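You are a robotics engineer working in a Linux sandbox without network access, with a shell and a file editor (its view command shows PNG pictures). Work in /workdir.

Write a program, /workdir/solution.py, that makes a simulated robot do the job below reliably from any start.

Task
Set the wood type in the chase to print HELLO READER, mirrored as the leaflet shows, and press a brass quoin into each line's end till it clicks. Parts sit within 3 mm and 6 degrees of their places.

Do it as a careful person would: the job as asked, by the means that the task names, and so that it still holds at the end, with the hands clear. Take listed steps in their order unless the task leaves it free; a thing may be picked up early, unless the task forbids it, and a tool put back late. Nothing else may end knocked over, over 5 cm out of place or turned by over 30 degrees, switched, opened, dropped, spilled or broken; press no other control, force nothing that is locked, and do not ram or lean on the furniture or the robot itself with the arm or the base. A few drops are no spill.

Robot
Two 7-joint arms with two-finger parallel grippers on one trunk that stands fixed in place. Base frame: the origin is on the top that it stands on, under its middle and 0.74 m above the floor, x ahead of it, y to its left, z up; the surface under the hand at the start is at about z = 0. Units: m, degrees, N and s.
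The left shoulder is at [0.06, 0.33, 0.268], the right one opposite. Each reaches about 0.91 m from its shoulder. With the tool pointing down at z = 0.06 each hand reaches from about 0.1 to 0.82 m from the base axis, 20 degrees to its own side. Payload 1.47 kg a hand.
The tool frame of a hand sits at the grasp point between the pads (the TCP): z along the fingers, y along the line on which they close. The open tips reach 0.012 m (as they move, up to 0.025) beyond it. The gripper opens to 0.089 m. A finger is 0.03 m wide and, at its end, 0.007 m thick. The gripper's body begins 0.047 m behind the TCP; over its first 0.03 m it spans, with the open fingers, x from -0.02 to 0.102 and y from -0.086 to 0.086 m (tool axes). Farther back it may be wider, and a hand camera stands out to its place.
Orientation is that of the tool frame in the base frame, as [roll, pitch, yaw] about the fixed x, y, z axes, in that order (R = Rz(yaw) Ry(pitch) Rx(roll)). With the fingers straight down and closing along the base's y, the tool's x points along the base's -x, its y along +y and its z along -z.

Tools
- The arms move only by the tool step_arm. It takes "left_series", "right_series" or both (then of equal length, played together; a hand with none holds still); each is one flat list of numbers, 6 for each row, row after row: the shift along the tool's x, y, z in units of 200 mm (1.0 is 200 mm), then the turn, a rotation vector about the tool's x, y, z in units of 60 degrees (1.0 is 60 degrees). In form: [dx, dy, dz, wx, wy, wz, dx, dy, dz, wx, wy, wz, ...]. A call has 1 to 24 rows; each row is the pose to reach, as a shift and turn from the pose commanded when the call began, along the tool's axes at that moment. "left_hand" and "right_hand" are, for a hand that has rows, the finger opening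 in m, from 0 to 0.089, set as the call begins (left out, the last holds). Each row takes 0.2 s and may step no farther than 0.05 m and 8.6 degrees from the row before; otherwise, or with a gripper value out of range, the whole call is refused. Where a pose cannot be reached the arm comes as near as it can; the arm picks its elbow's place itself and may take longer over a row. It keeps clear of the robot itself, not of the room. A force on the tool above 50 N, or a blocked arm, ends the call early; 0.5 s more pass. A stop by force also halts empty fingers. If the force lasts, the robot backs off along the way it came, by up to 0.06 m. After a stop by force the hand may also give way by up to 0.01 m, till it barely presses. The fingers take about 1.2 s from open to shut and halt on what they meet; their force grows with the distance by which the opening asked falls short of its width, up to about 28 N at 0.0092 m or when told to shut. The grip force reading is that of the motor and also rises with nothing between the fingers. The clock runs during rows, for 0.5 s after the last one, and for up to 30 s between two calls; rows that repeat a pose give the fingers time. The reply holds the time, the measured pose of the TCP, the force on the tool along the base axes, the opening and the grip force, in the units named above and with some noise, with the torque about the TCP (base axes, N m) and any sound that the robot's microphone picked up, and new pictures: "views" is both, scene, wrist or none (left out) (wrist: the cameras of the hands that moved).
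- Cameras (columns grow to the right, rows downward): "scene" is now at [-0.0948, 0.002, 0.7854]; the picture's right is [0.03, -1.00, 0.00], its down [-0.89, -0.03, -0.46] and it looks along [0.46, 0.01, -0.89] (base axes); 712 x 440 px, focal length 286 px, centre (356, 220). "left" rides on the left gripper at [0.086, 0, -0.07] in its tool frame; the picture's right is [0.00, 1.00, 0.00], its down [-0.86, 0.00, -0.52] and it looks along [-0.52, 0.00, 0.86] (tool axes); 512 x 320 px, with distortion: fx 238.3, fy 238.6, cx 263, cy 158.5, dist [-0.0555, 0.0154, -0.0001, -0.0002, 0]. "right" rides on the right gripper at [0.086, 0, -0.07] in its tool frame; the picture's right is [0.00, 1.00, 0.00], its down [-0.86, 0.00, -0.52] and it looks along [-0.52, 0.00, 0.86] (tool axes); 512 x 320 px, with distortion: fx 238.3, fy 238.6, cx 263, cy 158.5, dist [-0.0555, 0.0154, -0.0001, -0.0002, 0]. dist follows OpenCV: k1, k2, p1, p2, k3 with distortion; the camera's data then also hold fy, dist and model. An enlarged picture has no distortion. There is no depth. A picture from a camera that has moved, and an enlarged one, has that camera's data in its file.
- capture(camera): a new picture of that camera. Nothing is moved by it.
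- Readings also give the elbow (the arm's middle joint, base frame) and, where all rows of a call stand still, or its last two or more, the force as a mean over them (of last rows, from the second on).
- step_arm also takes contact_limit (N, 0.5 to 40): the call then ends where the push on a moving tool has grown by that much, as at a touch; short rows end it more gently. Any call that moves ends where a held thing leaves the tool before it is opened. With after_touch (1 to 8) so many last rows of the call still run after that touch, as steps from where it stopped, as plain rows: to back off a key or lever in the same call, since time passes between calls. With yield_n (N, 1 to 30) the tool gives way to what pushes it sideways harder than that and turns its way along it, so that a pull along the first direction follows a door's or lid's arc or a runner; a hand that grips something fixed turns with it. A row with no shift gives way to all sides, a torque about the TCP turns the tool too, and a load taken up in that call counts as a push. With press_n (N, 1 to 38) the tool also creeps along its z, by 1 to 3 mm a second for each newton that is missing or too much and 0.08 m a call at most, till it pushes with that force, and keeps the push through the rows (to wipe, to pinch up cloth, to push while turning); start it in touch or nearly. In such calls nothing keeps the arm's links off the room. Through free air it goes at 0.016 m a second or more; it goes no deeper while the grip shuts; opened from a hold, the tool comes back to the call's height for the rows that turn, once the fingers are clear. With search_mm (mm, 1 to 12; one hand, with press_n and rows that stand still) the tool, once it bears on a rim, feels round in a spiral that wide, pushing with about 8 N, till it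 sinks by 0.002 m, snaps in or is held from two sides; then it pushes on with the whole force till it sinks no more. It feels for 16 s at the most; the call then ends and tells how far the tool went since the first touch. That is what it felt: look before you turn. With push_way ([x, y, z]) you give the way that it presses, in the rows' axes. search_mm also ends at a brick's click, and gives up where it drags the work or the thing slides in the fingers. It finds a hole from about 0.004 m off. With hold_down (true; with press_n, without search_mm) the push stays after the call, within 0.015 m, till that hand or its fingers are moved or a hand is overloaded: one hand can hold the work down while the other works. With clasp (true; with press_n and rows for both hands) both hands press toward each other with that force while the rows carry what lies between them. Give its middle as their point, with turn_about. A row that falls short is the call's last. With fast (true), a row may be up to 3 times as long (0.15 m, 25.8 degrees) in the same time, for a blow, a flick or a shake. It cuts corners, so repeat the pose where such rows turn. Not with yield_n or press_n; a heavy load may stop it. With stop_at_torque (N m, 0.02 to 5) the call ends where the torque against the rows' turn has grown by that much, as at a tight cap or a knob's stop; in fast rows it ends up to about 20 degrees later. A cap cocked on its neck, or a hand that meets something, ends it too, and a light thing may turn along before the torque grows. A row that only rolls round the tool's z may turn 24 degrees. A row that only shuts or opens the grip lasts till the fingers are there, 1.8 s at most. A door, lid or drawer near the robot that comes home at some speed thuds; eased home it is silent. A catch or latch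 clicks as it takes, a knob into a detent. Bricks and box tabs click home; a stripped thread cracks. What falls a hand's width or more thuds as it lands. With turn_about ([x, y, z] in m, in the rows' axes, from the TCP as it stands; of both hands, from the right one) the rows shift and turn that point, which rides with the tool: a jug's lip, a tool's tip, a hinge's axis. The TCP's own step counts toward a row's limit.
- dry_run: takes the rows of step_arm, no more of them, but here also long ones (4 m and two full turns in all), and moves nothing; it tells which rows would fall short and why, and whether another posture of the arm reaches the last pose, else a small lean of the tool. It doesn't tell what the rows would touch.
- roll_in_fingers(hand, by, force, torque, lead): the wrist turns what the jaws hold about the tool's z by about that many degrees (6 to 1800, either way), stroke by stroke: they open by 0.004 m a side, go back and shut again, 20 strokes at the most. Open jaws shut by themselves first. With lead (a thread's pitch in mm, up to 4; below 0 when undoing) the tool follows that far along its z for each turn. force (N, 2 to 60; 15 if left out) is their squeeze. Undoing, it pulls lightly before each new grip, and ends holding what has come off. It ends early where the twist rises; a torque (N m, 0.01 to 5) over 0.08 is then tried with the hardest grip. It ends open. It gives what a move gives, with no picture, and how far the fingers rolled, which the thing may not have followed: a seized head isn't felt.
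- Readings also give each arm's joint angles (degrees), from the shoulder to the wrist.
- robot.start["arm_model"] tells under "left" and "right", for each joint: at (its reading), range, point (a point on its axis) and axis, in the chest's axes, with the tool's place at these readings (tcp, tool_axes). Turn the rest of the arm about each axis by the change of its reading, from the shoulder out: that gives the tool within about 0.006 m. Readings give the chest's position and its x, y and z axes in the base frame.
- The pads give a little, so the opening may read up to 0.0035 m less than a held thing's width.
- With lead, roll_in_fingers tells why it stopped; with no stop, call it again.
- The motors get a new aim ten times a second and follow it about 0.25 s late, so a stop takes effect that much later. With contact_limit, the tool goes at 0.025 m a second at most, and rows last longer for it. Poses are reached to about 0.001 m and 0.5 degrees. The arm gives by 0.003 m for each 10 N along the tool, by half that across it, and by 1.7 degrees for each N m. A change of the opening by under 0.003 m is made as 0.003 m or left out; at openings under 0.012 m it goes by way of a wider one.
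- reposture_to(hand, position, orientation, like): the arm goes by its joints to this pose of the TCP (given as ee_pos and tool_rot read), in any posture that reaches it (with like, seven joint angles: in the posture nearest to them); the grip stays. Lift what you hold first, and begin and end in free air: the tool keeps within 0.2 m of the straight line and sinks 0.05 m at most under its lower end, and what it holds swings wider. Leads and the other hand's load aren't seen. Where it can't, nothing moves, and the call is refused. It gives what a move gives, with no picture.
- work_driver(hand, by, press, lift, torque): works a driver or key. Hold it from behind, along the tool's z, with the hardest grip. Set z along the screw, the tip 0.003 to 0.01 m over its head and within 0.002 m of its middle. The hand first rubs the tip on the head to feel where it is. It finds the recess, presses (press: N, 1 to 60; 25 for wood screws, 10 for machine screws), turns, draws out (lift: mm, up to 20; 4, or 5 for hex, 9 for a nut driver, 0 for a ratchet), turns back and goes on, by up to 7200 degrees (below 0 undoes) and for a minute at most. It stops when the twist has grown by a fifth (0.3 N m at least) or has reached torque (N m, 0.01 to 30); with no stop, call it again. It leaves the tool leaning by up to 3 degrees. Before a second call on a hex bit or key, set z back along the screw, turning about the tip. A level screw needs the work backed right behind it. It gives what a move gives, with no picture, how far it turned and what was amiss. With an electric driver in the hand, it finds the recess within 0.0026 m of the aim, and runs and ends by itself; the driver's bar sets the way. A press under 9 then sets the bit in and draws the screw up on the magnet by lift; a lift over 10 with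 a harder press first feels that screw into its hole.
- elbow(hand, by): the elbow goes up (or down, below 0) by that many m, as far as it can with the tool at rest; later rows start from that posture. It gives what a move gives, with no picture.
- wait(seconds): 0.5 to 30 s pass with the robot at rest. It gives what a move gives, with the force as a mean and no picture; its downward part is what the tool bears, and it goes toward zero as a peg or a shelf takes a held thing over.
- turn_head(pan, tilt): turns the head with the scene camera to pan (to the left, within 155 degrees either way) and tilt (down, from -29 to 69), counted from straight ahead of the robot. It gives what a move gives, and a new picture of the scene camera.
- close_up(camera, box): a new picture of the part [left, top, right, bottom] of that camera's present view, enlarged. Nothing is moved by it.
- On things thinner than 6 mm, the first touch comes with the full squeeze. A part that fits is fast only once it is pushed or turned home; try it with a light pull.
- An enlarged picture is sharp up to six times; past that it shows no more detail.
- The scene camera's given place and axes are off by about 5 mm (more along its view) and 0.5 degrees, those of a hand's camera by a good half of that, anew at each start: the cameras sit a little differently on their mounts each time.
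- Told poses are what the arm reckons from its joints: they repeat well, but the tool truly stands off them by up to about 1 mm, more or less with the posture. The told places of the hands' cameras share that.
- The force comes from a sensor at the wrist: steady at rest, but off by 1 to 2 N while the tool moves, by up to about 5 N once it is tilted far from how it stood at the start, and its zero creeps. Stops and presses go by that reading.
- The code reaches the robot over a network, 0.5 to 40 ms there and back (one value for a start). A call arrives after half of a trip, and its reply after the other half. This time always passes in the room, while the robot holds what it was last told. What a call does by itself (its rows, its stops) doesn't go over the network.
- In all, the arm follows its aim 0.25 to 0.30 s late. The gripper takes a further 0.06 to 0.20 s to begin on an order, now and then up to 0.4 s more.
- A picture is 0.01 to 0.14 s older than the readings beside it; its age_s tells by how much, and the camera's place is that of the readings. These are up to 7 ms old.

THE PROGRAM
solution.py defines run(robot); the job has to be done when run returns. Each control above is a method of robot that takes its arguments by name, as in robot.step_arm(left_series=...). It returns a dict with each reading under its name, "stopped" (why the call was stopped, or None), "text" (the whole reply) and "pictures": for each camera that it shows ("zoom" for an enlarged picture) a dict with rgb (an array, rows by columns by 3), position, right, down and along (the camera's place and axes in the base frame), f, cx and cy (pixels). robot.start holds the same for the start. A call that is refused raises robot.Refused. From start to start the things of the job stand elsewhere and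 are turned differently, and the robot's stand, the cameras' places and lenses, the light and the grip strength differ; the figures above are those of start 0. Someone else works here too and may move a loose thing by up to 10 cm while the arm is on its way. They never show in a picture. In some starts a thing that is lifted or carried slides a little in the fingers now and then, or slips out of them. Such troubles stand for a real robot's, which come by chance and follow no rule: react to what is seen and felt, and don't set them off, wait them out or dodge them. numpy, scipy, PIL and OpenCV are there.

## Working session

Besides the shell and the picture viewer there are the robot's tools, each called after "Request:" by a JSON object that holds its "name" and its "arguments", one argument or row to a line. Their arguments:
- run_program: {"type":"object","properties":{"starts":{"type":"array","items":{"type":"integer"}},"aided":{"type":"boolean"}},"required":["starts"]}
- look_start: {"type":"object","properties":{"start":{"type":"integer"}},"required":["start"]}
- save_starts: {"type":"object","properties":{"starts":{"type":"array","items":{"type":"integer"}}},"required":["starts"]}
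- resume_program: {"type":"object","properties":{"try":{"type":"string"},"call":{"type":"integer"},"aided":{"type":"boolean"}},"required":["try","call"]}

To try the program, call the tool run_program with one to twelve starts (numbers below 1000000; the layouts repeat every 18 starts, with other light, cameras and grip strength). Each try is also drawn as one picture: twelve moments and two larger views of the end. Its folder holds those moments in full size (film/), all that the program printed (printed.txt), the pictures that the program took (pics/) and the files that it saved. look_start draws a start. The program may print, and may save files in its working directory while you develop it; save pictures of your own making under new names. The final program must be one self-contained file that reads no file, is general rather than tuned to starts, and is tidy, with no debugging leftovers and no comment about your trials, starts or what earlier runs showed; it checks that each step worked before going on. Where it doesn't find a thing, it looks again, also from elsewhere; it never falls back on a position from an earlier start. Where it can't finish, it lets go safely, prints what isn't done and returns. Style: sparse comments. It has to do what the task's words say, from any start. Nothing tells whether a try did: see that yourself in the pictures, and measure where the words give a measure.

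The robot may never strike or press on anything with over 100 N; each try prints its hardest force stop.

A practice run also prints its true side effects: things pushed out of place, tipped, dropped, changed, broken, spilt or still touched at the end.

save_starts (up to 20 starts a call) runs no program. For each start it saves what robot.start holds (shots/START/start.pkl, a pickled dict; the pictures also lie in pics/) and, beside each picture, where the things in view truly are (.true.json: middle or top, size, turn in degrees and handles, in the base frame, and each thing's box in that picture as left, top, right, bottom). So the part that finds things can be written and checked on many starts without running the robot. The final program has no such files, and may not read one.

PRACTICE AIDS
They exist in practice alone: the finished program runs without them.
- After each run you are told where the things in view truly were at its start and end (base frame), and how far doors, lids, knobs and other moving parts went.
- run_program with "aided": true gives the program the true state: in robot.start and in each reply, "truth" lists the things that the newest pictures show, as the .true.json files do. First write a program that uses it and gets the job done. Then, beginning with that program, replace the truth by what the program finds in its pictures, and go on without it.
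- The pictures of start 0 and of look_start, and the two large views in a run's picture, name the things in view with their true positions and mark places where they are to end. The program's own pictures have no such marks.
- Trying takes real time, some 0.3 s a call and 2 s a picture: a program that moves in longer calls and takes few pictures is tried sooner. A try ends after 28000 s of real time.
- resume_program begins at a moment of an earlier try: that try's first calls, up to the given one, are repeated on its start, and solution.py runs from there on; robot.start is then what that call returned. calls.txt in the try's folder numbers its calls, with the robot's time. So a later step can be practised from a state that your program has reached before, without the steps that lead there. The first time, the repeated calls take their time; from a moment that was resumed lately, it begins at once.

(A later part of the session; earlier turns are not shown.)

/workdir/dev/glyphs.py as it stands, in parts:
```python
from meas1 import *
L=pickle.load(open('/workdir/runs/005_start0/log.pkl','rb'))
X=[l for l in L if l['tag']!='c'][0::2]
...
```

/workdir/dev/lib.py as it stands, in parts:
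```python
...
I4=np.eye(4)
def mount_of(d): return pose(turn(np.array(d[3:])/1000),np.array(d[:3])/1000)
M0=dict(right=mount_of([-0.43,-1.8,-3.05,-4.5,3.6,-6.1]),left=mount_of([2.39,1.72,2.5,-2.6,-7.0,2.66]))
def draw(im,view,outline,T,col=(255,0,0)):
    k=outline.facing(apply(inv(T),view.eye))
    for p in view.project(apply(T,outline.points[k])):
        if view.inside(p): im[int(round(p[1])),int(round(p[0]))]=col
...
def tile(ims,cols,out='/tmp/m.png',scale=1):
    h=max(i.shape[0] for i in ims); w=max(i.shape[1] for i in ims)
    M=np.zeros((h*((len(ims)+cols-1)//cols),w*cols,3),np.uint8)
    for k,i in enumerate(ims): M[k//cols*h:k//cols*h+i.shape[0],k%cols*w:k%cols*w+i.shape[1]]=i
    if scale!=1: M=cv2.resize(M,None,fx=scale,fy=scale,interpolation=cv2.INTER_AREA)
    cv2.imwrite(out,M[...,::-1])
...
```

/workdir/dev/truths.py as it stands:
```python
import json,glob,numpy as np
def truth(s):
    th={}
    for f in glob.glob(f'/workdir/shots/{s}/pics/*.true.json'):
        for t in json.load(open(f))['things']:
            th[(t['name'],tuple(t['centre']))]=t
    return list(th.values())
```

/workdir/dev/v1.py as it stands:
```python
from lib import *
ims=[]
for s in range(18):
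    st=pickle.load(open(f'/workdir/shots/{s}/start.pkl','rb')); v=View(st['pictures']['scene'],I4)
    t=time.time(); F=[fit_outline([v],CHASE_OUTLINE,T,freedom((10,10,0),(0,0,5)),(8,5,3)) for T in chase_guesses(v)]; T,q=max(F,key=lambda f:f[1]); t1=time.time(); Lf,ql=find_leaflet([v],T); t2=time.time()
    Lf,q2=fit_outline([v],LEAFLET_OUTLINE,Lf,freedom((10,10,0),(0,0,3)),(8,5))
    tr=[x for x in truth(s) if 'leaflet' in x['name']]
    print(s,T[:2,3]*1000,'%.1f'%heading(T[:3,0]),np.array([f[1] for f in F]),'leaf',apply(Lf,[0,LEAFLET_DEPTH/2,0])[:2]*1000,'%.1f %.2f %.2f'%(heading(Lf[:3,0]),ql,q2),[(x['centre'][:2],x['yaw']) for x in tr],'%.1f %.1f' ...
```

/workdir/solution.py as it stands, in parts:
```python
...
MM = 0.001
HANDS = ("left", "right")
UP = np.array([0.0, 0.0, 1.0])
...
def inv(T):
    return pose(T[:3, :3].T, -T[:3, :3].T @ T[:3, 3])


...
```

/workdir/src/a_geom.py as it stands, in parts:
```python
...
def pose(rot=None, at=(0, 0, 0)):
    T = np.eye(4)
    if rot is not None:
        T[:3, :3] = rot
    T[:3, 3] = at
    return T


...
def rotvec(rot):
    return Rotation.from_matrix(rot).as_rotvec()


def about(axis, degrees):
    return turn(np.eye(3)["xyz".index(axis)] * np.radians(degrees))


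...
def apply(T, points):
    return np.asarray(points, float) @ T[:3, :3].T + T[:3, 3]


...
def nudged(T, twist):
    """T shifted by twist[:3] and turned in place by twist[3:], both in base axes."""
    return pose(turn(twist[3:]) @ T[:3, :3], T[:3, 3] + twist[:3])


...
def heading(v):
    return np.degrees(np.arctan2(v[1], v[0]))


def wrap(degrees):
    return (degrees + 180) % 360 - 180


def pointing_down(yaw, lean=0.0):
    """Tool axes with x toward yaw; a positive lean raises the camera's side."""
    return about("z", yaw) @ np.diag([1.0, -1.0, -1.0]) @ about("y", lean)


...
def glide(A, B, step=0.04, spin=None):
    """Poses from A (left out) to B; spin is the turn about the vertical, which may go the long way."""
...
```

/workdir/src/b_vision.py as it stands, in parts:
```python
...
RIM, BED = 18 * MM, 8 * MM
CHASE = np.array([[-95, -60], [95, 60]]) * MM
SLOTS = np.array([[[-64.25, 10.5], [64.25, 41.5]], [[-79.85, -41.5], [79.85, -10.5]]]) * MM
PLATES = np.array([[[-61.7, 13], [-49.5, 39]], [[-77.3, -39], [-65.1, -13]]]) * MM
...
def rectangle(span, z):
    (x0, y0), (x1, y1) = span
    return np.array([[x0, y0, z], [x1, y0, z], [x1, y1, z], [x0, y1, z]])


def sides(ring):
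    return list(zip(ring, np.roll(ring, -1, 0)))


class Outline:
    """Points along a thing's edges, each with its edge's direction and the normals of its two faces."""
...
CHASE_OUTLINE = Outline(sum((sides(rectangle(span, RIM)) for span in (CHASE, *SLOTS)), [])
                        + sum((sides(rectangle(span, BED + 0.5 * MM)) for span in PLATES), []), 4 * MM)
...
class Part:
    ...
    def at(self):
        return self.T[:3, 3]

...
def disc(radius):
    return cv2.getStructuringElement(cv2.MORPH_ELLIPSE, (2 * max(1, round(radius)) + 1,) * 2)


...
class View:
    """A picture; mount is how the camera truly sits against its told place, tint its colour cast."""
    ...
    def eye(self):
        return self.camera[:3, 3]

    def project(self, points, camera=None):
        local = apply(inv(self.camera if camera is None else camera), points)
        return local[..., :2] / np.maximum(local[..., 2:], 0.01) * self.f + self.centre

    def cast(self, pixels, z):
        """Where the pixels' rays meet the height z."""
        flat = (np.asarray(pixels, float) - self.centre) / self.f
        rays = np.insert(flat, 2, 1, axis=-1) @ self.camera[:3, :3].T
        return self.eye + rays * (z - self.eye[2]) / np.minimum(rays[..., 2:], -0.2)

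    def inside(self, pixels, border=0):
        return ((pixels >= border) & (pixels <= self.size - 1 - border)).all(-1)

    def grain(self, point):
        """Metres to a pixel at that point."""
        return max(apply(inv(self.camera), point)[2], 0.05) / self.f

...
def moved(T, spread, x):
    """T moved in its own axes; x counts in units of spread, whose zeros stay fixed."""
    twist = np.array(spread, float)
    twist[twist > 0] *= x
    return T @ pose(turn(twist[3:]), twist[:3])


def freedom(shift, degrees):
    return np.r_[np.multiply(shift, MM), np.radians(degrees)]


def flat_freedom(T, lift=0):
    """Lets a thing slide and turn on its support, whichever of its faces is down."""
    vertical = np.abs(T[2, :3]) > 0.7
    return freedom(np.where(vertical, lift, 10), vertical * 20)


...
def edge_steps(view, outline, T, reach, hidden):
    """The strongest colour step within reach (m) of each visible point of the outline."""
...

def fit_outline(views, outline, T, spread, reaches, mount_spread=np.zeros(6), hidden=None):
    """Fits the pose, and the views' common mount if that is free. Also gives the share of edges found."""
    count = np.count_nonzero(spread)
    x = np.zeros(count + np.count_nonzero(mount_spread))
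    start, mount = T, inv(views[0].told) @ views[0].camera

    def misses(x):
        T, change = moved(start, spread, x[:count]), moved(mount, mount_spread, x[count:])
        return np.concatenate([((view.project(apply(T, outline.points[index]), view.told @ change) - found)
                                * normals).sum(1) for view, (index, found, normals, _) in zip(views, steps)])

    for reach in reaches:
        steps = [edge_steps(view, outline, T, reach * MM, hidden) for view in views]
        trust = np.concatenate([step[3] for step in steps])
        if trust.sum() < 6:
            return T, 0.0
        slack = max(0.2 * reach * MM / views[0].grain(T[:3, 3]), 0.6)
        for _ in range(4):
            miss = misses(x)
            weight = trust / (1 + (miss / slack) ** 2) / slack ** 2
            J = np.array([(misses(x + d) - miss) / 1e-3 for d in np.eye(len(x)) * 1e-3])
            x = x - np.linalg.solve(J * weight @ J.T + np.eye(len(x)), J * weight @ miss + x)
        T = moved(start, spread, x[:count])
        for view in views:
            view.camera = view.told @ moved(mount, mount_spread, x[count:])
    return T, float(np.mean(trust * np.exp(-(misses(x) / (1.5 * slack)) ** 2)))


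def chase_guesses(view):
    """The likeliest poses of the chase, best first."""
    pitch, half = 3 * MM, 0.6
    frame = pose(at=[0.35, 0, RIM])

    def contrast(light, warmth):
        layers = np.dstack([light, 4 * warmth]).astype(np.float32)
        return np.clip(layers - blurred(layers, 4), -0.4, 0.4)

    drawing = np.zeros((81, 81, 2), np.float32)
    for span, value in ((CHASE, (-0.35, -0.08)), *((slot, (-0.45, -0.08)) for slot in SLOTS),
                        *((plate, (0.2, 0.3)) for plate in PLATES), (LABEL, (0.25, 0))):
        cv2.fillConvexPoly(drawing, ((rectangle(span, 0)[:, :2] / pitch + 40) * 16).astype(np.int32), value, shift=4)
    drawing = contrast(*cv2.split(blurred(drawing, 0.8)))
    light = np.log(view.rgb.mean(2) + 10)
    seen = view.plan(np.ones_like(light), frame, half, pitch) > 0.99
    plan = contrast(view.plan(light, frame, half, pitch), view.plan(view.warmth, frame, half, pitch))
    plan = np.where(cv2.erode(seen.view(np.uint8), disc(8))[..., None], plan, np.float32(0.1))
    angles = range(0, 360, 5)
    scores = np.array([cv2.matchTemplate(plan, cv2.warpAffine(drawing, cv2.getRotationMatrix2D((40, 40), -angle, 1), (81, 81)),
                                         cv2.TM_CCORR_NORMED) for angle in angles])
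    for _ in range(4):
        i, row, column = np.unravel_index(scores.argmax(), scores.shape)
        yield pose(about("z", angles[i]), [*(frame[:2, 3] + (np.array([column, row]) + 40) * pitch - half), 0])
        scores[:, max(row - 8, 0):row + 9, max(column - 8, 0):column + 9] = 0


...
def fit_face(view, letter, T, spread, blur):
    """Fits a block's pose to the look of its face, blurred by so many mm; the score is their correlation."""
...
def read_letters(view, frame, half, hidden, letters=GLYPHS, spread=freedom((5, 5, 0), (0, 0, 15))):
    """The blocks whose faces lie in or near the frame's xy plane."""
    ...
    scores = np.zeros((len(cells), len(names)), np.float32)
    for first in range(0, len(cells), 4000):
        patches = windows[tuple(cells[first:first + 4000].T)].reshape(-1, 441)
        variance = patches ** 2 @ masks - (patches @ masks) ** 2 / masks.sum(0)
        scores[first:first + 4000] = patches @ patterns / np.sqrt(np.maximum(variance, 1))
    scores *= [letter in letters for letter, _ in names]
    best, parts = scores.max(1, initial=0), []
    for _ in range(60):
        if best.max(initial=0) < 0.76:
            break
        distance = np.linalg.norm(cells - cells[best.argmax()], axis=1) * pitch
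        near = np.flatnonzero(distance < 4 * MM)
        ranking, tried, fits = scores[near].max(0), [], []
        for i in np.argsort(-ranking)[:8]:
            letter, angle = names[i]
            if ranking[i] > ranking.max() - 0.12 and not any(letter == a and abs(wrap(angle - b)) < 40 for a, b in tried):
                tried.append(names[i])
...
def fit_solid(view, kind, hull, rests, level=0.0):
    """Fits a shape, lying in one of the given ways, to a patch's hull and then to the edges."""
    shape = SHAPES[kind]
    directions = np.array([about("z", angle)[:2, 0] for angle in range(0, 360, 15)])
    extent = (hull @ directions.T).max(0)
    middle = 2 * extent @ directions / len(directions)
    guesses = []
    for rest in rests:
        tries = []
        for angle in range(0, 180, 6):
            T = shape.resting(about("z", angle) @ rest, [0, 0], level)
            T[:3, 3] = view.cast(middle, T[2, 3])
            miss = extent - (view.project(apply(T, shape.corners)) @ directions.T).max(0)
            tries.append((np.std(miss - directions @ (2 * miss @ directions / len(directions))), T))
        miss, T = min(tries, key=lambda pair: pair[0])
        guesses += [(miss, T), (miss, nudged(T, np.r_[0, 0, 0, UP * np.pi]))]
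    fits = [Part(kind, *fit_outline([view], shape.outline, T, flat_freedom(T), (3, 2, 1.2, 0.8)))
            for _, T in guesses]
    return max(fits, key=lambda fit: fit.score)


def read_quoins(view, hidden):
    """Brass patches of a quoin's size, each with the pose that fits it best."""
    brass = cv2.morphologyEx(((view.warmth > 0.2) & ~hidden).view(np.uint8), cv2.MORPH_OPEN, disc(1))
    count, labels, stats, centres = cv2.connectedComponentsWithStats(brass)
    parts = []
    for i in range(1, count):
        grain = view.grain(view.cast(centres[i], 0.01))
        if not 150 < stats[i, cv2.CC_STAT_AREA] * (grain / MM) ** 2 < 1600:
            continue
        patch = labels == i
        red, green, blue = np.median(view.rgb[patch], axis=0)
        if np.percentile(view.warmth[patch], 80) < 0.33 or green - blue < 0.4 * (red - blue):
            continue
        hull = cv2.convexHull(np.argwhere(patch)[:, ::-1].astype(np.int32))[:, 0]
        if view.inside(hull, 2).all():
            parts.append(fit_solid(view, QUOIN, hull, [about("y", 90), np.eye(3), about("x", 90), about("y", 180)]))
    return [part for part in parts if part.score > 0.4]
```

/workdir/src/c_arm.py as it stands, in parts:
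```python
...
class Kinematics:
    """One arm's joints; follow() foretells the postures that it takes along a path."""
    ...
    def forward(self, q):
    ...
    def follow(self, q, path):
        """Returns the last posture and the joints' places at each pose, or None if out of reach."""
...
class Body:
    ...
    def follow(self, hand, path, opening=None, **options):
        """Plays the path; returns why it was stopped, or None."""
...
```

```bash
cd /workdir && sed -i '/DBG/d; s/best.max(initial=0) < 0.76/best.max(initial=0) < 0.72/' src/b_vision.py && cd dev && cat > v5.py <<'E'
from lib import *
TR=truth(0)
def near(p): return min(TR,key=lambda x:np.linalg.norm(np.array(x['centre'][:2])-p.at[:2]))
L=pickle.load(open('/workdir/runs/005_start0/log.pkl','rb'))
for l in L:
    if l['tag']=='c': continue
    v=View(l['pic'],M0[l['h']],-0.08); hid=np.zeros(v.wood.shape,bool); c=v.cast(v.size/2,0.0222)
    P=read_letters(v,pose(at=c),0.04,hid)
    for p in P:
        m=near(p); f=fit_face(v,p.kind,p.T@pose(about('z',180)),freedom((5,5,0),(0,0,15)),0.45); g=fit_face(v,p.kind,p.T,freedom((5,5,5),(10,10,15)),0.45)
        print(l['tag'],l['h'][0],p.kind,'%.3f %.3f'%(p.score,f.score),(p.at-m['centre'])[:2]*1000,'%.1f'%wrap(heading(p.T[:3,0])-m['yaw']),'| 6dof %.3f'%g.score,(g.at-p.at)*1000,np.degrees(g.T[:2,2]))
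L=pickle.load(open('/workdir/runs/004_start0/log.pkl','rb'))
for l in L:
    if l['tag']!='q': continue
    v=View(l['pic'],M0[l['h']],-0.08); hid=np.zeros(v.wood.shape,bool); t=time.time()
    for p in read_quoins(v,hid):
        m=near(p); T2=nudged(p.T,np.r_[0,0,0,UP*np.pi]); _,q2=fit_outline([v],p.shape.outline,T2,flat_freedom(T2),(3,2,1.2,0.8))
        print('q %.2f twin %.2f'%(p.score,q2),(p.at-m['centre'])*1000,'%.1f'%wrap(heading(-p.T[:3,2])-m['yaw']),p.T[2,:3],'%.1f'%(time.time()-t))
E
python3 v5.py
cat > v6.py <<'E'
from lib import *
from scipy.optimize import least_squares
L=pickle.load(open('/workdir/runs/005_start0/log.pkl','rb'))
names='far right near left'.split()
for h in HANDS:
    V=[View(l['pic'],I4,-0.08) for l in L if l['tag']=='c' and l['h']==h]
    T=pose(about('z',-90),[0.315,0.015,0])
    t=time.time(); T,q=fit_outline(V,CHASE_OUTLINE,T,freedom((10,10,0),(0,0,5)),(10,6,4,2.5,1.5,1),freedom((3,3,4),(0.4,0.4,0.4)))
    m=inv(V[0].told)@V[0].camera
    print(h,q,T[:2,3]*1000,heading(T[:3,0]),m[:3,3]*1000,rotvec(m[:3,:3])*1000,time.time()-t)
    rings=[rectangle(s,RIM) for s in (CHASE,*SLOTS)]+[rectangle(s,BED+.0005) for s in PLATES]
    for r,ring in enumerate(rings):
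        out=[]
        for a,b in sides(ring):
            o=Outline([(a,b)],0.002); n=np.cross(o.tangents[0],UP); A=[];y=[]
            for v in V:
                idx,found,nrm,tr=edge_steps(v,o,T,0.0015,None)
                if not len(idx): continue
                P=o.points[idx]; p0=v.project(apply(T,P)); jn=((v.project(apply(T,P+n*MM))-p0)*nrm).sum(1); jz=((v.project(apply(T,P+UP*MM))-p0)*nrm).sum(1)
                k=tr>0.5; A.append(np.c_[jn,jz][k]); y.append(((found-p0)*nrm).sum(1)[k])
            A=np.vstack(A); y=np.concatenate(y); x=least_squares(lambda x:A@x-y,[0,0],loss='cauchy',f_scale=.4).x
            out.append('%.2f z%.2f (%.2f)'%(np.abs(a@n)*1000+x[0]*np.sign(a@n),a[2]*1000+x[1],np.mean(np.abs(A@x-y)<.6)))
        print('  ',r,'near,right,far,left:',out)
E
python3 v6.py
```

```text
letter e block 98 r E 0.941 0.654 [ 1.15 -0.28] -0.1 | 6dof 0.942 [-0.68 -0.84  1.91] [3.71 4.86]
letter e block 98 r E 0.958 0.647 [ 1.08 -0.06] -0.1 | 6dof 0.958 [-0.02  0.04  0.02] [ 0.08 -0.08]
letter l block 155 r L 0.960 0.270 [0.83 0.04] -0.6 | 6dof 0.971 [0.61 0.37 4.95] [-3.51 -2.22]
letter l block 155 r L 0.980 0.449 [0.87 0.57] -0.3 | 6dof 0.983 [-0.15  0.8   1.44] [-0.02  0.36]
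letter r block 122 r R 0.952 0.869 [0.48 0.07] -0.1 | 6dof 0.958 [-0.22 -0.78  3.38] [1.   4.56]
letter r block 122 r R 0.953 0.865 [0.51 0.02] 0.0 | 6dof 0.961 [-0.41  1.02  1.87] [1.02 0.76]
letter a block -135 r A 0.938 0.495 [0.19 0.77] -0.3 | 6dof 0.953 [0.18 0.64 5.31] [-0.65 -3.45]
letter a block -135 r A 0.967 0.467 [0.24 0.3 ] -0.2 | 6dof 0.972 [-0.19  1.22  2.08] [-0.02  0.26]
letter e block -106 r E 0.949 0.654 [-0.09  0.41] 0.2 | 6dof 0.954 [ 1.7  -0.67  4.56] [-9.69  3.85]
letter e block -106 r E 0.973 0.655 [0.33 0.62] 0.1 | 6dof 0.975 [-0.05  0.14  0.65] [-0.14  1.28]
letter f block -90 r F 0.968 0.517 [-98.57 -19.87] 166.9 | 6dof 0.972 [0.91 0.02 3.43] [-4.35 -0.14]
letter f block -90 r F 0.975 0.552 [-98.78 -19.77] 166.7 | 6dof 0.976 [-0.14  1.29  2.04] [ 0.23 -0.44]
letter h block -142 l H 0.979 0.969 [ 0.09 -0.13] 0.2 | 6dof 0.980 [ 0.43 -0.86 -0.56] [-2.43  4.86]
letter h block -142 l H 0.976 0.969 [-0.34 -0.63] 0.3 | 6dof 0.976 [ 0.02  0.13 -0.24] [0.06 0.08]
letter l block 156 l L 0.965 0.342 [ 0.36 -1.  ] -0.6 | 6dof 0.965 [-0.3   0.01 -0.06] [1.63 0.01]
letter l block 156 l L 0.978 0.239 [ 0.15 -2.05] -0.3 | 6dof 0.987 [ 0.75  2.73 -3.54] [-2.3  -4.04]
letter o block -114 l O 0.960 0.959 [ 0.52 -0.9 ] -179.7 | 6dof 0.963 [-0.35  0.13  1.87] [ 2.86 -0.61]
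letter o block -114 l O 0.961 0.960 [-0.43 -1.18] -179.7 | 6dof 0.963 [-0.45 -0.28  1.72] [3.32 1.69]
letter e block 42 l E 0.969 0.655 [ 0.52 -0.66] -0.1 | 6dof 0.969 [-0.91  0.22  0.02] [ 5.08 -1.26]
letter e block 42 l E 0.963 0.662 [ 0.73 -1.28] -0.2 | 6dof 0.965 [ 0.27  0.6  -0.46] [-1.24 -1.88]
letter d block 46 l D 0.959 0.708 [ 0.22 -1.34] 0.7 | 6dof 0.959 [-0.74  0.33  0.07] [ 4.21 -1.95]
letter d block 46 l D 0.959 0.657 [ 0.24 -1.7 ] 0.2 | 6dof 0.964 [ 0.61  0.88 -1.01] [-2.92 -1.8 ]
letter r block 54 l R 0.952 0.868 [ 0.64 -0.35] 0.0 | 6dof 0.953 [-0.58  0.31 -0.65] [ 3.28 -1.92]
letter r block 54 l R 0.951 0.834 [ 0.24 -1.03] -0.8 | 6dof 0.959 [ 0.75  1.04 -1.23] [-3.43 -1.95]
letter b block -90 l B 0.968 0.812 [20.23 64.38] -144.0 | 6dof 0.969 [0.57 0.55 0.43] [-3.25 -3.05]
letter b block -90 l B 0.965 0.811 [20.14 64.17] -144.0 | 6dof 0.970 [ 0.15  1.28 -1.13] [-0.15 -3.38]
letter p block -89 l P 0.983 0.358 [-20.15  63.76] 53.3 | 6dof 0.984 [0.82 0.08 1.49] [-4.76 -0.4 ]
letter p block -89 l P 0.977 0.389 [-19.68  62.72] 53.3 | 6dof 0.980 [ 0.25  1.57 -1.78] [-0.17 -2.96]
q 0.67 twin 0.40 [ 0.29 -0.97  0.  ] -0.0 [-1. -0.  0.] 0.3
q 0.61 twin 0.42 [ 0.01 -0.86  0.  ] -0.9 [-1. -0.  0.] 0.3
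q 0.43 twin 0.45 [0.75 6.53 0.  ] -179.9 [-1.  0.  0.] 0.6
q 0.50 twin 0.50 [-0.26 -3.89  0.  ] 0.1 [-1. -0.  0.] 0.6
q 0.75 twin 0.52 [ 0.57  0.47 -0.  ] -0.2 [-1. -0.  0.] 0.3
q 0.76 twin 0.43 [1.08 0.11 0.  ] 0.3 [-1. -0.  0.] 0.3
q 0.79 twin 0.40 [ 1.22 -0.05  0.  ] -0.3 [-1. -0.  0.] 0.4
q 0.74 twin 0.29 [ 1.33 -0.52  0.  ] -0.2 [-1. -0.  0.] 0.3
left 0.5088369984482852 [319.51  20.72] -90.00955943233659 [1.24 0.21 0.43] [-11.26  -3.28   6.86] 0.632110595703125
   0 near,right,far,left: ['59.78 z18.01 (0.47)', '95.66 z16.64 (0.65)', '61.16 z18.15 (0.58)', '93.93 z18.53 (0.57)']
   1 near,right,far,left: ['10.35 z17.31 (0.76)', '63.96 z18.47 (0.44)', '41.32 z17.22 (0.71)', '63.94 z18.44 (0.61)']
   2 near,right,far,left: ['41.44 z18.04 (0.69)', '79.39 z16.88 (0.73)', '10.57 z17.76 (0.65)', '79.70 z18.65 (0.67)']
   3 near,right,far,left: ['12.92 z8.62 (0.58)', '49.47 z8.69 (0.63)', '38.84 z9.66 (0.57)', '61.65 z8.82 (0.64)']
   4 near,right,far,left: ['39.50 z8.03 (0.78)', '65.16 z8.90 (0.65)', '13.20 z7.64 (0.42)', '77.30 z9.13 (0.67)']
right 0.5791172718548591 [319.14  20.84] -89.62655550369821 [ 0.78 -0.67 -2.59] [  0.49  -0.19 -11.62] 0.6128931045532227
   0 near,right,far,left: ['59.31 z18.51 (0.57)', '95.98 z17.76 (0.48)', '60.92 z19.62 (0.47)', '95.14 z17.46 (0.57)']
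   1 near,right,far,left: ['10.45 z17.85 (0.94)', '64.52 z17.45 (0.51)', '41.51 z18.01 (0.90)', '64.21 z18.66 (0.33)']
   2 near,right,far,left: ['41.58 z17.95 (0.88)', '79.85 z17.66 (0.47)', '10.52 z18.04 (0.86)', '79.76 z17.97 (0.45)']
   3 near,right,far,left: ['13.07 z8.89 (0.65)', '49.70 z8.84 (0.40)', '38.86 z8.80 (0.79)', '62.58 z7.54 (0.62)']
   4 near,right,far,left: ['38.34 z9.81 (0.80)', '66.12 z6.91 (0.34)', '13.06 z8.59 (0.50)', '77.32 z8.02 (0.45)']
```

```bash
cd /workdir && python3 - <<'E'
s=open('src/b_vision.py').read()
a=s.index('def fit_outline'); b=s.index('def chase_guesses')
s=s[:a]+'''def fit_outline(view, outline, T, spread, reaches, hidden=None):
    """Fits a pose to the edges, searching so many mm round them; also gives the share of edges found."""
    x = np.zeros(np.count_nonzero(spread))

    def misses(x):
        return ((view.project(apply(moved(T, spread, x), outline.points[index])) - found) * normals).sum(1)

    for reach in reaches:
        index, found, normals, trust = edge_steps(view, outline, moved(T, spread, x), reach * MM, hidden)
        if trust.sum() < 6:
            return T, 0.0
        slack = max(0.3 * reach * MM / view.grain(T[:3, 3]), 0.6)
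        for _ in range(5):
            x = x - newton_step(misses, x, trust / (slack ** 2 + misses(x) ** 2))
    return moved(T, spread, x), float(np.mean(trust * np.exp(-(misses(x) / (1.5 * slack)) ** 2)))


def solve_mount(sightings, chase, mount_spread, chase_spread):
    """The camera's mount and the chase's pose that best agree with where the views show the chase."""
    marks = CHASE_OUTLINE.points[::8]

    def misses(x):
        mount, T = moved(np.eye(4), mount_spread, x[:6]), moved(chase, chase_spread, x[6:])
        rows = []
        for view, seen in sightings:
            pixels = view.project(apply(seen, marks))
            miss = (view.project(apply(T, marks), view.told @ mount) - pixels)[view.inside(pixels)]
            rows.append(miss.ravel() * view.grain(seen[:3, 3]) / MM)
        return np.concatenate(rows)

    x = np.zeros(6 + np.count_nonzero(chase_spread))
    for _ in range(4):
        x = x - newton_step(misses, x)
    return moved(np.eye(4), mount_spread, x[:6]), moved(chase, chase_spread, x[6:]), np.sqrt(np.mean(misses(x) ** 2))


'''+s[b:]
s=s.replace('''def freedom(shift''','''def newton_step(misses, x, weight=1.0):
    """A least-squares step that also holds x near zero."""
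    miss = misses(x)
    J = np.array([(misses(x + d) - miss) / 0.005 for d in np.eye(len(x)) * 0.005])
    return np.linalg.solve(J * weight @ J.T + np.eye(len(x)), J * weight @ miss + x)


def freedom(shift''')
s=s.replace('''        miss = misses(x)
        J = np.array([(misses(x + d) - miss) / 0.01 for d in np.eye(len(x)) * 0.01])
        step = np.linalg.solve(J @ J.T + np.eye(len(x)), J @ miss + x)
        x = x - step
''','''        step = newton_step(misses, x)
        x = x - step
''')
s=s.replace("fit_outline([view], shape.outline","fit_outline(view, shape.outline")
s=s.replace('''    brass = cv2.morphologyEx(((view.warmth > 0.2) & ~hidden).view(np.uint8), cv2.MORPH_OPEN, disc(1))
''','''    grain = view.grain(view.cast(view.size / 2, 0.01))
    darkest = view.rgb.min(2)
    glint = (darkest > 190) & (cv2.morphologyEx(darkest, cv2.MORPH_TOPHAT, np.ones((int(0.025 / grain),) * 2)) > 50)
    brass = (((view.warmth > 0.2) | glint) & ~hidden).view(np.uint8)
    brass = cv2.morphologyEx(cv2.morphologyEx(brass, cv2.MORPH_CLOSE, disc(0.7 * MM / grain)), cv2.MORPH_OPEN, disc(1))
''').replace('''        grain = view.grain(view.cast(centres[i], 0.01))
        if not 150 < stats[i, cv2.CC_STAT_AREA] * (grain / MM) ** 2 < 1600:''','''        if not 150 < stats[i, cv2.CC_STAT_AREA] * (view.grain(view.cast(centres[i], 0.01)) / MM) ** 2 < 1600:''')
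s=s.replace("        red, green, blue = np.median(view.rgb[patch], axis=0)","        red, green, blue = view.rgb[patch].mean(0)")
open('src/b_vision.py','w').write(s)
E
cd dev; sed -i 's/fit_outline(\[v\]/fit_outline(v/g' v1.py v3.py v5.py; cat > v6.py <<'E'
from lib import *
from scipy.optimize import least_squares
L=pickle.load(open('/workdir/runs/005_start0/log.pkl','rb'))
ALL=freedom((10,10,10),(2,2,3)); S={}
for h in HANDS:
    V=[View(l['pic'],I4,-0.08) for l in L if l['tag']=='c' and l['h']==h]
    T=pose(about('z',-90),[0.317,0.018,0]); sg=[]
    for v in V:
        T1,q=fit_outline(v,CHASE_OUTLINE,T,freedom((10,10,0),(0,0,3)),(9,6,4)); T1,q=fit_outline(v,CHASE_OUTLINE,T1,ALL,(4,2.5,1.5,1,0.7)); sg.append((v,T1))
        print('  ',h,'%.2f'%q,T1[:3,3]*1000,np.degrees(T1[:2,2]),'%.2f'%heading(T1[:3,0]),'grain %.2f'%(v.grain(T1[:3,3])*1000))
    for sub in (sg,sg[:4],sg[4:]):
        m,C,e=solve_mount(sub,T,freedom((3,3,4),(0.4,0.4,0.4)),freedom((10,10,0),(0,0,3)))
        print(h,C[:2,3]*1000,heading(C[:3,0]),m[:3,3]*1000,rotvec(m[:3,:3])*1000,e)
    S[h]=sg
sg=S['left']+S['right']
rings=[rectangle(s,RIM) for s in (CHASE,*SLOTS)]+[rectangle(s,BED+.0005) for s in PLATES]
for r,ring in enumerate(rings):
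    out=[]
    for a,b in sides(ring):
        o=Outline([(a,b)],0.002); n=np.cross(o.tangents[0],UP); A=[];y=[]
        for v,T in sg:
            idx,found,nrm,tr=edge_steps(v,o,T,0.0015,None)
            if not len(idx): continue
            P=o.points[idx]; p0=v.project(apply(T,P)); jn=((v.project(apply(T,P+n*MM))-p0)*nrm).sum(1); jz=((v.project(apply(T,P+UP*MM))-p0)*nrm).sum(1)
            k=tr>0.5; A.append(np.c_[jn,jz][k]); y.append(((found-p0)*nrm).sum(1)[k])
        A=np.vstack(A); y=np.concatenate(y); x=least_squares(lambda x:A@x-y,[0,0],loss='cauchy',f_scale=.4).x
        out.append('%.2f z%.2f (%.2f)'%(np.abs(a@n)*1000+x[0]*np.sign(a@n),a[2]*1000+x[1],np.mean(np.abs(A@x-y)<.6)))
    print('  ',r,'near,right,far,left:',out)
E
python3 v6.py; python3 v5.py | tail -8
```

```text
   left 0.56 [316.4   18.75  -0.34] [-0.32  1.67] -90.37 grain 0.47
   left 0.66 [317.88  19.26  -0.58] [-0.76  0.5 ] -89.57 grain 0.48
   left 0.66 [317.68  18.8   -0.25] [-0.86  0.95] -89.84 grain 0.47
   left 0.74 [319.64  18.35  -1.37] [ 0.02 -0.13] -89.71 grain 0.48
   left 0.72 [320.72  18.1   -0.5 ] [-0.86 -0.03] -89.66 grain 0.49
   left 0.67 [322.18  19.91  -1.09] [-0.43  0.6 ] -89.32 grain 0.47
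   left 0.61 [321.94  21.74  -0.22] [-0.64  0.98] -89.51 grain 0.48
   left 0.63 [322.82  20.7   -0.88] [-0.61  0.18] -89.55 grain 0.47
   left 0.72 [320.83  19.4   -1.7 ] [-0.08  0.13] -89.65 grain 0.48
   left 0.53 [317.98  17.36   1.11] [-0.5   1.57] -90.01 grain 0.47
left [319.43  20.83] -89.93539648145737 [1.09 1.04 0.28] [-7.78 -2.44  4.93] 0.44854556627857
left [319.01  20.85] -90.07380387115651 [-0.92  1.98  0.1 ] [-2.29  7.04  7.09] 0.4219837200165344
left [319.33  20.86] -90.00220184017984 [2.2  0.5  0.44] [-10.64  -7.16   5.84] 0.3514923510847629
   right 0.62 [320.91  20.26  -2.04] [-0.85  0.62] -90.53 grain 0.48
   right 0.66 [319.87  19.66  -2.92] [-0.2   0.47] -90.39 grain 0.49
   right 0.67 [318.83  20.78  -3.09] [0.19 0.81] -90.16 grain 0.48
   right 0.70 [318.58  19.55  -2.2 ] [-0.68  0.09] -90.19 grain 0.49
   right 0.74 [318.94  20.05  -2.84] [-0.77 -0.01] -90.35 grain 0.50
   right 0.70 [317.38  21.4   -1.74] [-0.3   0.58] -90.19 grain 0.48
   right 0.62 [318.    21.21  -2.04] [-0.27  0.85] -90.17 grain 0.49
   right 0.67 [318.88  21.01  -0.01] [-0.37  0.09] -90.38 grain 0.47
   right 0.71 [317.66  19.45  -1.6 ] [-0.56  0.37] -90.17 grain 0.48
   right 0.63 [320.81  18.77  -2.66] [-3.83  0.09] -90.26 grain 0.48
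right [319.08  21.19] -89.86894548790642 [ 0.5  -1.1  -2.45] [-1.77 -0.19 -9.02] 0.537120712483864
right [319.86  21.93] -89.25553961431187 [ 1.07 -0.14 -2.61] [  2.     1.85 -18.25] 0.424769992653893
right [319.15  21.12] -89.92038373070422 [ 0.8  -0.95 -2.27] [-0.83 -1.29 -9.21] 0.5555990575048101
   0 near,right,far,left: ['59.38 z18.59 (0.59)', '95.05 z18.24 (0.69)', '60.77 z18.41 (0.25)', '94.14 z18.44 (0.63)']
   1 near,right,far,left: ['10.45 z17.72 (0.91)', '64.19 z17.56 (0.74)', '41.47 z17.95 (0.85)', '64.10 z18.19 (1.00)']
   2 near,right,far,left: ['41.56 z17.99 (0.96)', '79.18 z18.29 (0.52)', '10.47 z18.07 (0.99)', '79.89 z18.43 (0.84)']
   3 near,right,far,left: ['13.02 z8.79 (0.89)', '49.62 z8.37 (0.99)', '39.04 z8.36 (0.75)', '61.73 z8.57 (0.95)']
   4 near,right,far,left: ['39.21 z8.54 (0.95)', '65.32 z8.68 (0.91)', '13.05 z8.70 (0.73)', '77.47 z8.95 (0.78)']
letter p block -89 l P 0.977 0.390 [-19.68  62.72] 53.3 | 6dof 0.980 [ 0.16  1.41 -1.55] [ 0.19 -2.82]
q 0.80 twin 0.52 [ 0.32 -0.94  0.  ] -0.0 [-1. -0.  0.] 0.3
q 0.72 twin 0.53 [ 0.01 -0.84  0.  ] -1.0 [-1.  0.  0.] 0.3
q 0.86 twin 0.64 [ 0.23 -0.11  0.  ] -0.1 [-1. -0.  0.] 0.3
q 0.78 twin 0.63 [ 0.57  0.48 -0.  ] -0.2 [-1. -0.  0.] 0.3
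q 0.84 twin 0.56 [1.06 0.12 0.  ] 0.4 [-1. -0.  0.] 0.3
q 0.84 twin 0.49 [ 1.21 -0.04  0.  ] -0.4 [-1. -0.  0.] 0.4
q 0.88 twin 0.42 [ 1.4  -0.53  0.  ] -0.2 [-1. -0.  0.] 0.3
```

```bash
cd /workdir/dev && cat > v7.py <<'E'
from lib import *
L=pickle.load(open('/workdir/runs/005_start0/log.pkl','rb'))
ALL=freedom((10,10,10),(2,2,3)); ims=[]
V=[View(l['pic'],I4,-0.08) for l in L if l['tag']=='c']
for v in (V[0],V[3],V[7],V[19]):
    T=pose(about('z',-90),[0.317,0.018,0])
    T1,q=fit_outline(v,CHASE_OUTLINE,T,freedom((10,10,0),(0,0,3)),(9,6,4)); T1,q=fit_outline(v,CHASE_OUTLINE,T1,ALL,(4,2.5,1.5,1,0.7))
    im=cv2.resize(np.clip(v.rgb*1.7,0,255).astype(np.uint8),None,fx=1.6,fy=1.6,interpolation=cv2.INTER_CUBIC)
    for p in v.project(apply(T1,CHASE_OUTLINE.points)):
        cv2.circle(im,tuple(((p+.5)*1.6-.5).round().astype(int)),0,(255,0,0),1)
    ims.append(im)
tile(ims,2)
E
python3 v7.py
```

```text
(no output)
```

View /tmp/m.png

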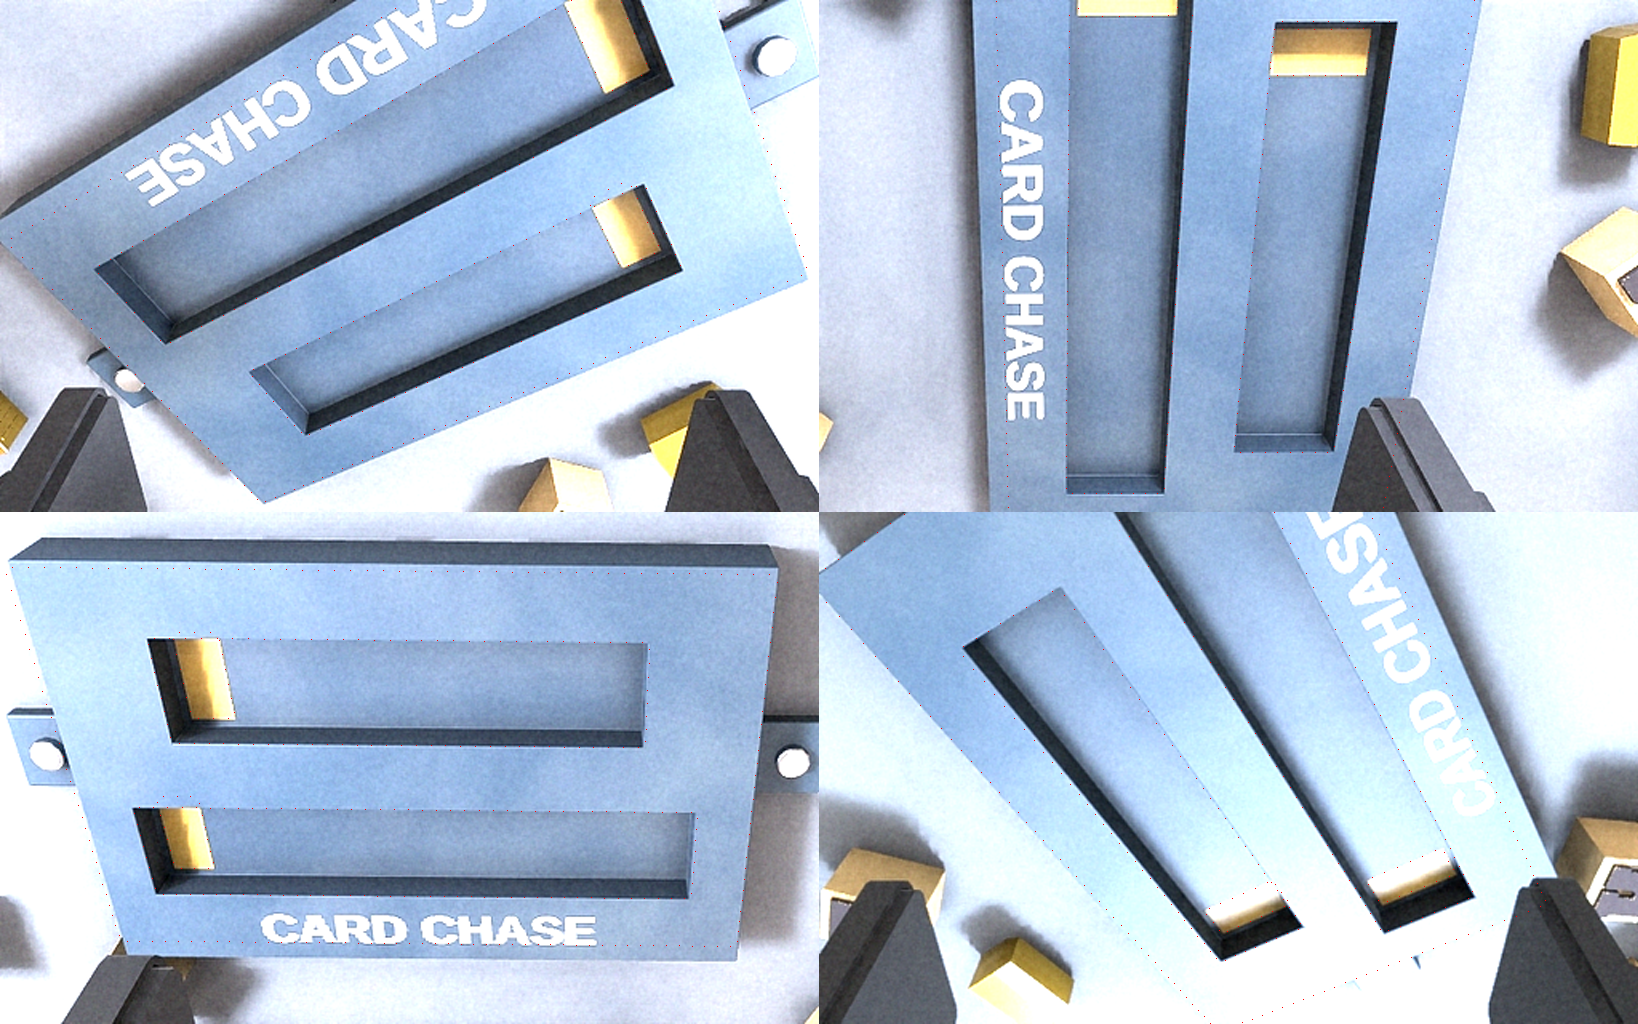

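```bash
cd /workdir && sed -i 's/^CHASE = .*/CHASE = np.array([[-94.8, -66], [94.8, 62]]) * MM/; s/^LABEL = .*/LABEL = np.array([[-52, -59], [52, -48]]) * MM/' src/b_vision.py && cd dev && python3 v6.py | grep -v grain
```

```text
left [319.31  20.8 ] -89.84143923394042 [1.36 1.57 0.22] [-5.47 -3.41  2.01] 0.3846366283043442
left [319.1  20.7] -89.82623314334843 [-0.51  2.61  0.06] [0.23 4.91 1.99] 0.41544517907868556
left [319.17  20.95] -90.06125085641526 [2.44 1.08 0.38] [-8.49 -8.39  5.14] 0.2484834491543095
right [319.07  21.09] -89.98777325777623 [ 1.03 -1.31 -2.41] [-2.67 -2.26 -6.46] 0.40224298810422127
right [319.76  21.84] -89.45558234417439 [ 1.94 -0.84 -2.57] [ -0.66  -2.2  -15.49] 0.37514654277443166
right [319.07  20.82] -89.8977168238722 [ 0.75 -0.63 -2.23] [-0.02 -0.33 -7.69] 0.3488631836884063
   0 near,right,far,left: ['65.89 z18.21 (0.93)', '94.83 z18.93 (0.51)', '61.96 z18.12 (0.92)', '94.15 z18.21 (0.72)']
   1 near,right,far,left: ['10.47 z17.72 (0.95)', '64.27 z17.57 (0.75)', '41.49 z17.99 (1.00)', '64.15 z18.28 (1.00)']
   2 near,right,far,left: ['41.55 z17.83 (0.98)', '79.76 z17.79 (0.62)', '10.46 z18.01 (0.99)', '79.91 z18.29 (0.90)']
   3 near,right,far,left: ['12.97 z8.55 (0.81)', '49.66 z8.48 (1.00)', '38.93 z8.69 (0.81)', '61.75 z8.66 (0.96)']
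   4 near,right,far,left: ['39.12 z8.43 (0.99)', '65.31 z8.53 (0.90)', '13.04 z8.58 (0.74)', '77.44 z8.71 (0.93)']
```

```bash
cd /workdir && sed -i 's/^CHASE = .*/CHASE = np.array([[-94.3, -66], [94.5, 62]]) * MM/; s/^SLOTS = .*/SLOTS = np.array([[[-64.2, 10.5], [64.2, 41.5]], [[-79.85, -41.5], [79.85, -10.5]]]) * MM/; s/^PLATES = .*/PLATES = np.array([[[-61.7, 13], [-49.7, 39]], [[-77.35, -39], [-65.35, -13]]]) * MM/' src/b_vision.py && cd dev && cat > k1.py <<'E'
from lib import *
st=pickle.load(open('/workdir/shots/0/start.pkl','rb'))
K=Kinematics(st,'left'); print(np.degrees(K.limits)); q=np.radians([-20.8, -51.6, 19.2, 109.9, 17.3, 104.1, 0.3])
T,p,a=K.forward(q); print(T[:3,3]); print(p*1000)
for z,lean in ((0.55,12),(0.58,12),(0.6,12),(0.62,12),(0.65,12)):
    f=K.follow(q,glide(T,pose(pointing_down(0,lean),[0.27,0.24,z])))
    print(z,None if f is None else (np.degrees(f[0]),f[1][-1][3]))
L=pickle.load(open('/workdir/runs/007_start0/log.pkl','rb')); ims=[]
M=dict(left=mount_of([1.36,1.57,0.22,-5.47,-3.41,2.01]),right=mount_of([1.03,-1.31,-2.41,-2.67,-2.26,-6.46]))
for i,l in enumerate(L):
    if l['tag'] not in('held','set','stood'): continue
    v=View(l['pic'],M[l['h']],-0.08); Tl=pose(l['R'],l['p']); im=l['pic']['rgb'].copy(); hid=np.zeros(v.wood.shape,bool)
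    C0=pose(about('z',-90),[0.319,0.021,0]); C,qc=fit_outline(v,CHASE_OUTLINE,C0,freedom((3,3,1),(0.2,0.2,0.7)),(3,2,1.2,0.8)); draw(im,v,CHASE_OUTLINE,C)
    s='%d %s chase %.2f %s %.2f'%(i,l['tag'],qc,C[:3,3]*1000,heading(C[:3,0]))
    if l['tag']=='held':
        P=read_letters(v,Tl@pose(pointing_down(0),[0,0,0.0133]),0.02,hid,spread=freedom((4,4,3),(3,8,8)))
        for p in P: O=inv(Tl)@p.T; s+=' | %s %.3f %s %s'%(p.kind,p.score,O[:3,3]*1000,np.degrees([O[0,2],O[1,2],O[1,0]]))
    print(s); ims.append(im)
tile(ims,4,scale=0.8)
E
python3 k1.py
```

```text
[[-175.  175.]
 [-116.  118.]
 [-175.  175.]
 [  -3.  181.]
 [-175.  175.]
 [ -95.  178.]
 [-175.  175.]]
[0.28 0.22 0.5 ]
[[  60.    330.1   268.2 ]
 [  60.    330.1   268.2 ]
 [-154.7   248.58  450.17]
 [-119.74  243.31  489.01]
 [ 143.98  220.97  719.74]
 [ 143.98  220.97  719.74]
 [ 242.38  220.85  645.54]]
0.55 (array([-21.3 , -43.83,  16.71,  95.96,  14.36, 113.79,  -0.59]), array([-0.09,  0.26,  0.51]))
0.58 (array([-21.97, -39.  ,  17.08,  86.8 ,  13.85, 118.09,   0.49]), array([-0.07,  0.26,  0.53]))
0.6 (array([-22.47, -35.36,  17.6 ,  79.97,  13.51, 121.26,   1.42]), array([-0.05,  0.27,  0.54]))
0.62 (array([-23.06, -31.23,  18.51,  72.28,  13.12, 124.78,   2.62]), array([-0.03,  0.27,  0.54]))
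0.65 (array([-24.2 , -23.45,  21.35,  58.06,  12.15, 131.17,   5.44]), array([0.  , 0.28, 0.56]))
2 held chase 0.63 [319.53  21.18  -0.49] -89.83
3 set chase 0.75 [318.89  20.7    0.16] -89.78
6 held chase 0.64 [319.1   21.57  -0.8 ] -89.82
7 set chase 0.73 [319.09  21.    -0.44] -89.86
10 held chase 0.54 [318.6   19.69  -0.37] -90.30
11 set chase 0.66 [318.59  21.57  -0.34] -89.87
13 held chase 0.00 [319.  21.   0.] -90.00
14 held chase 0.00 [319.  21.   0.] -90.00
15 stood chase 0.00 [319.  21.   0.] -90.00
16 held chase 0.58 [319.44  20.89   0.27] -89.80
17 set chase 0.65 [319.29  20.69  -0.62] -90.03
```

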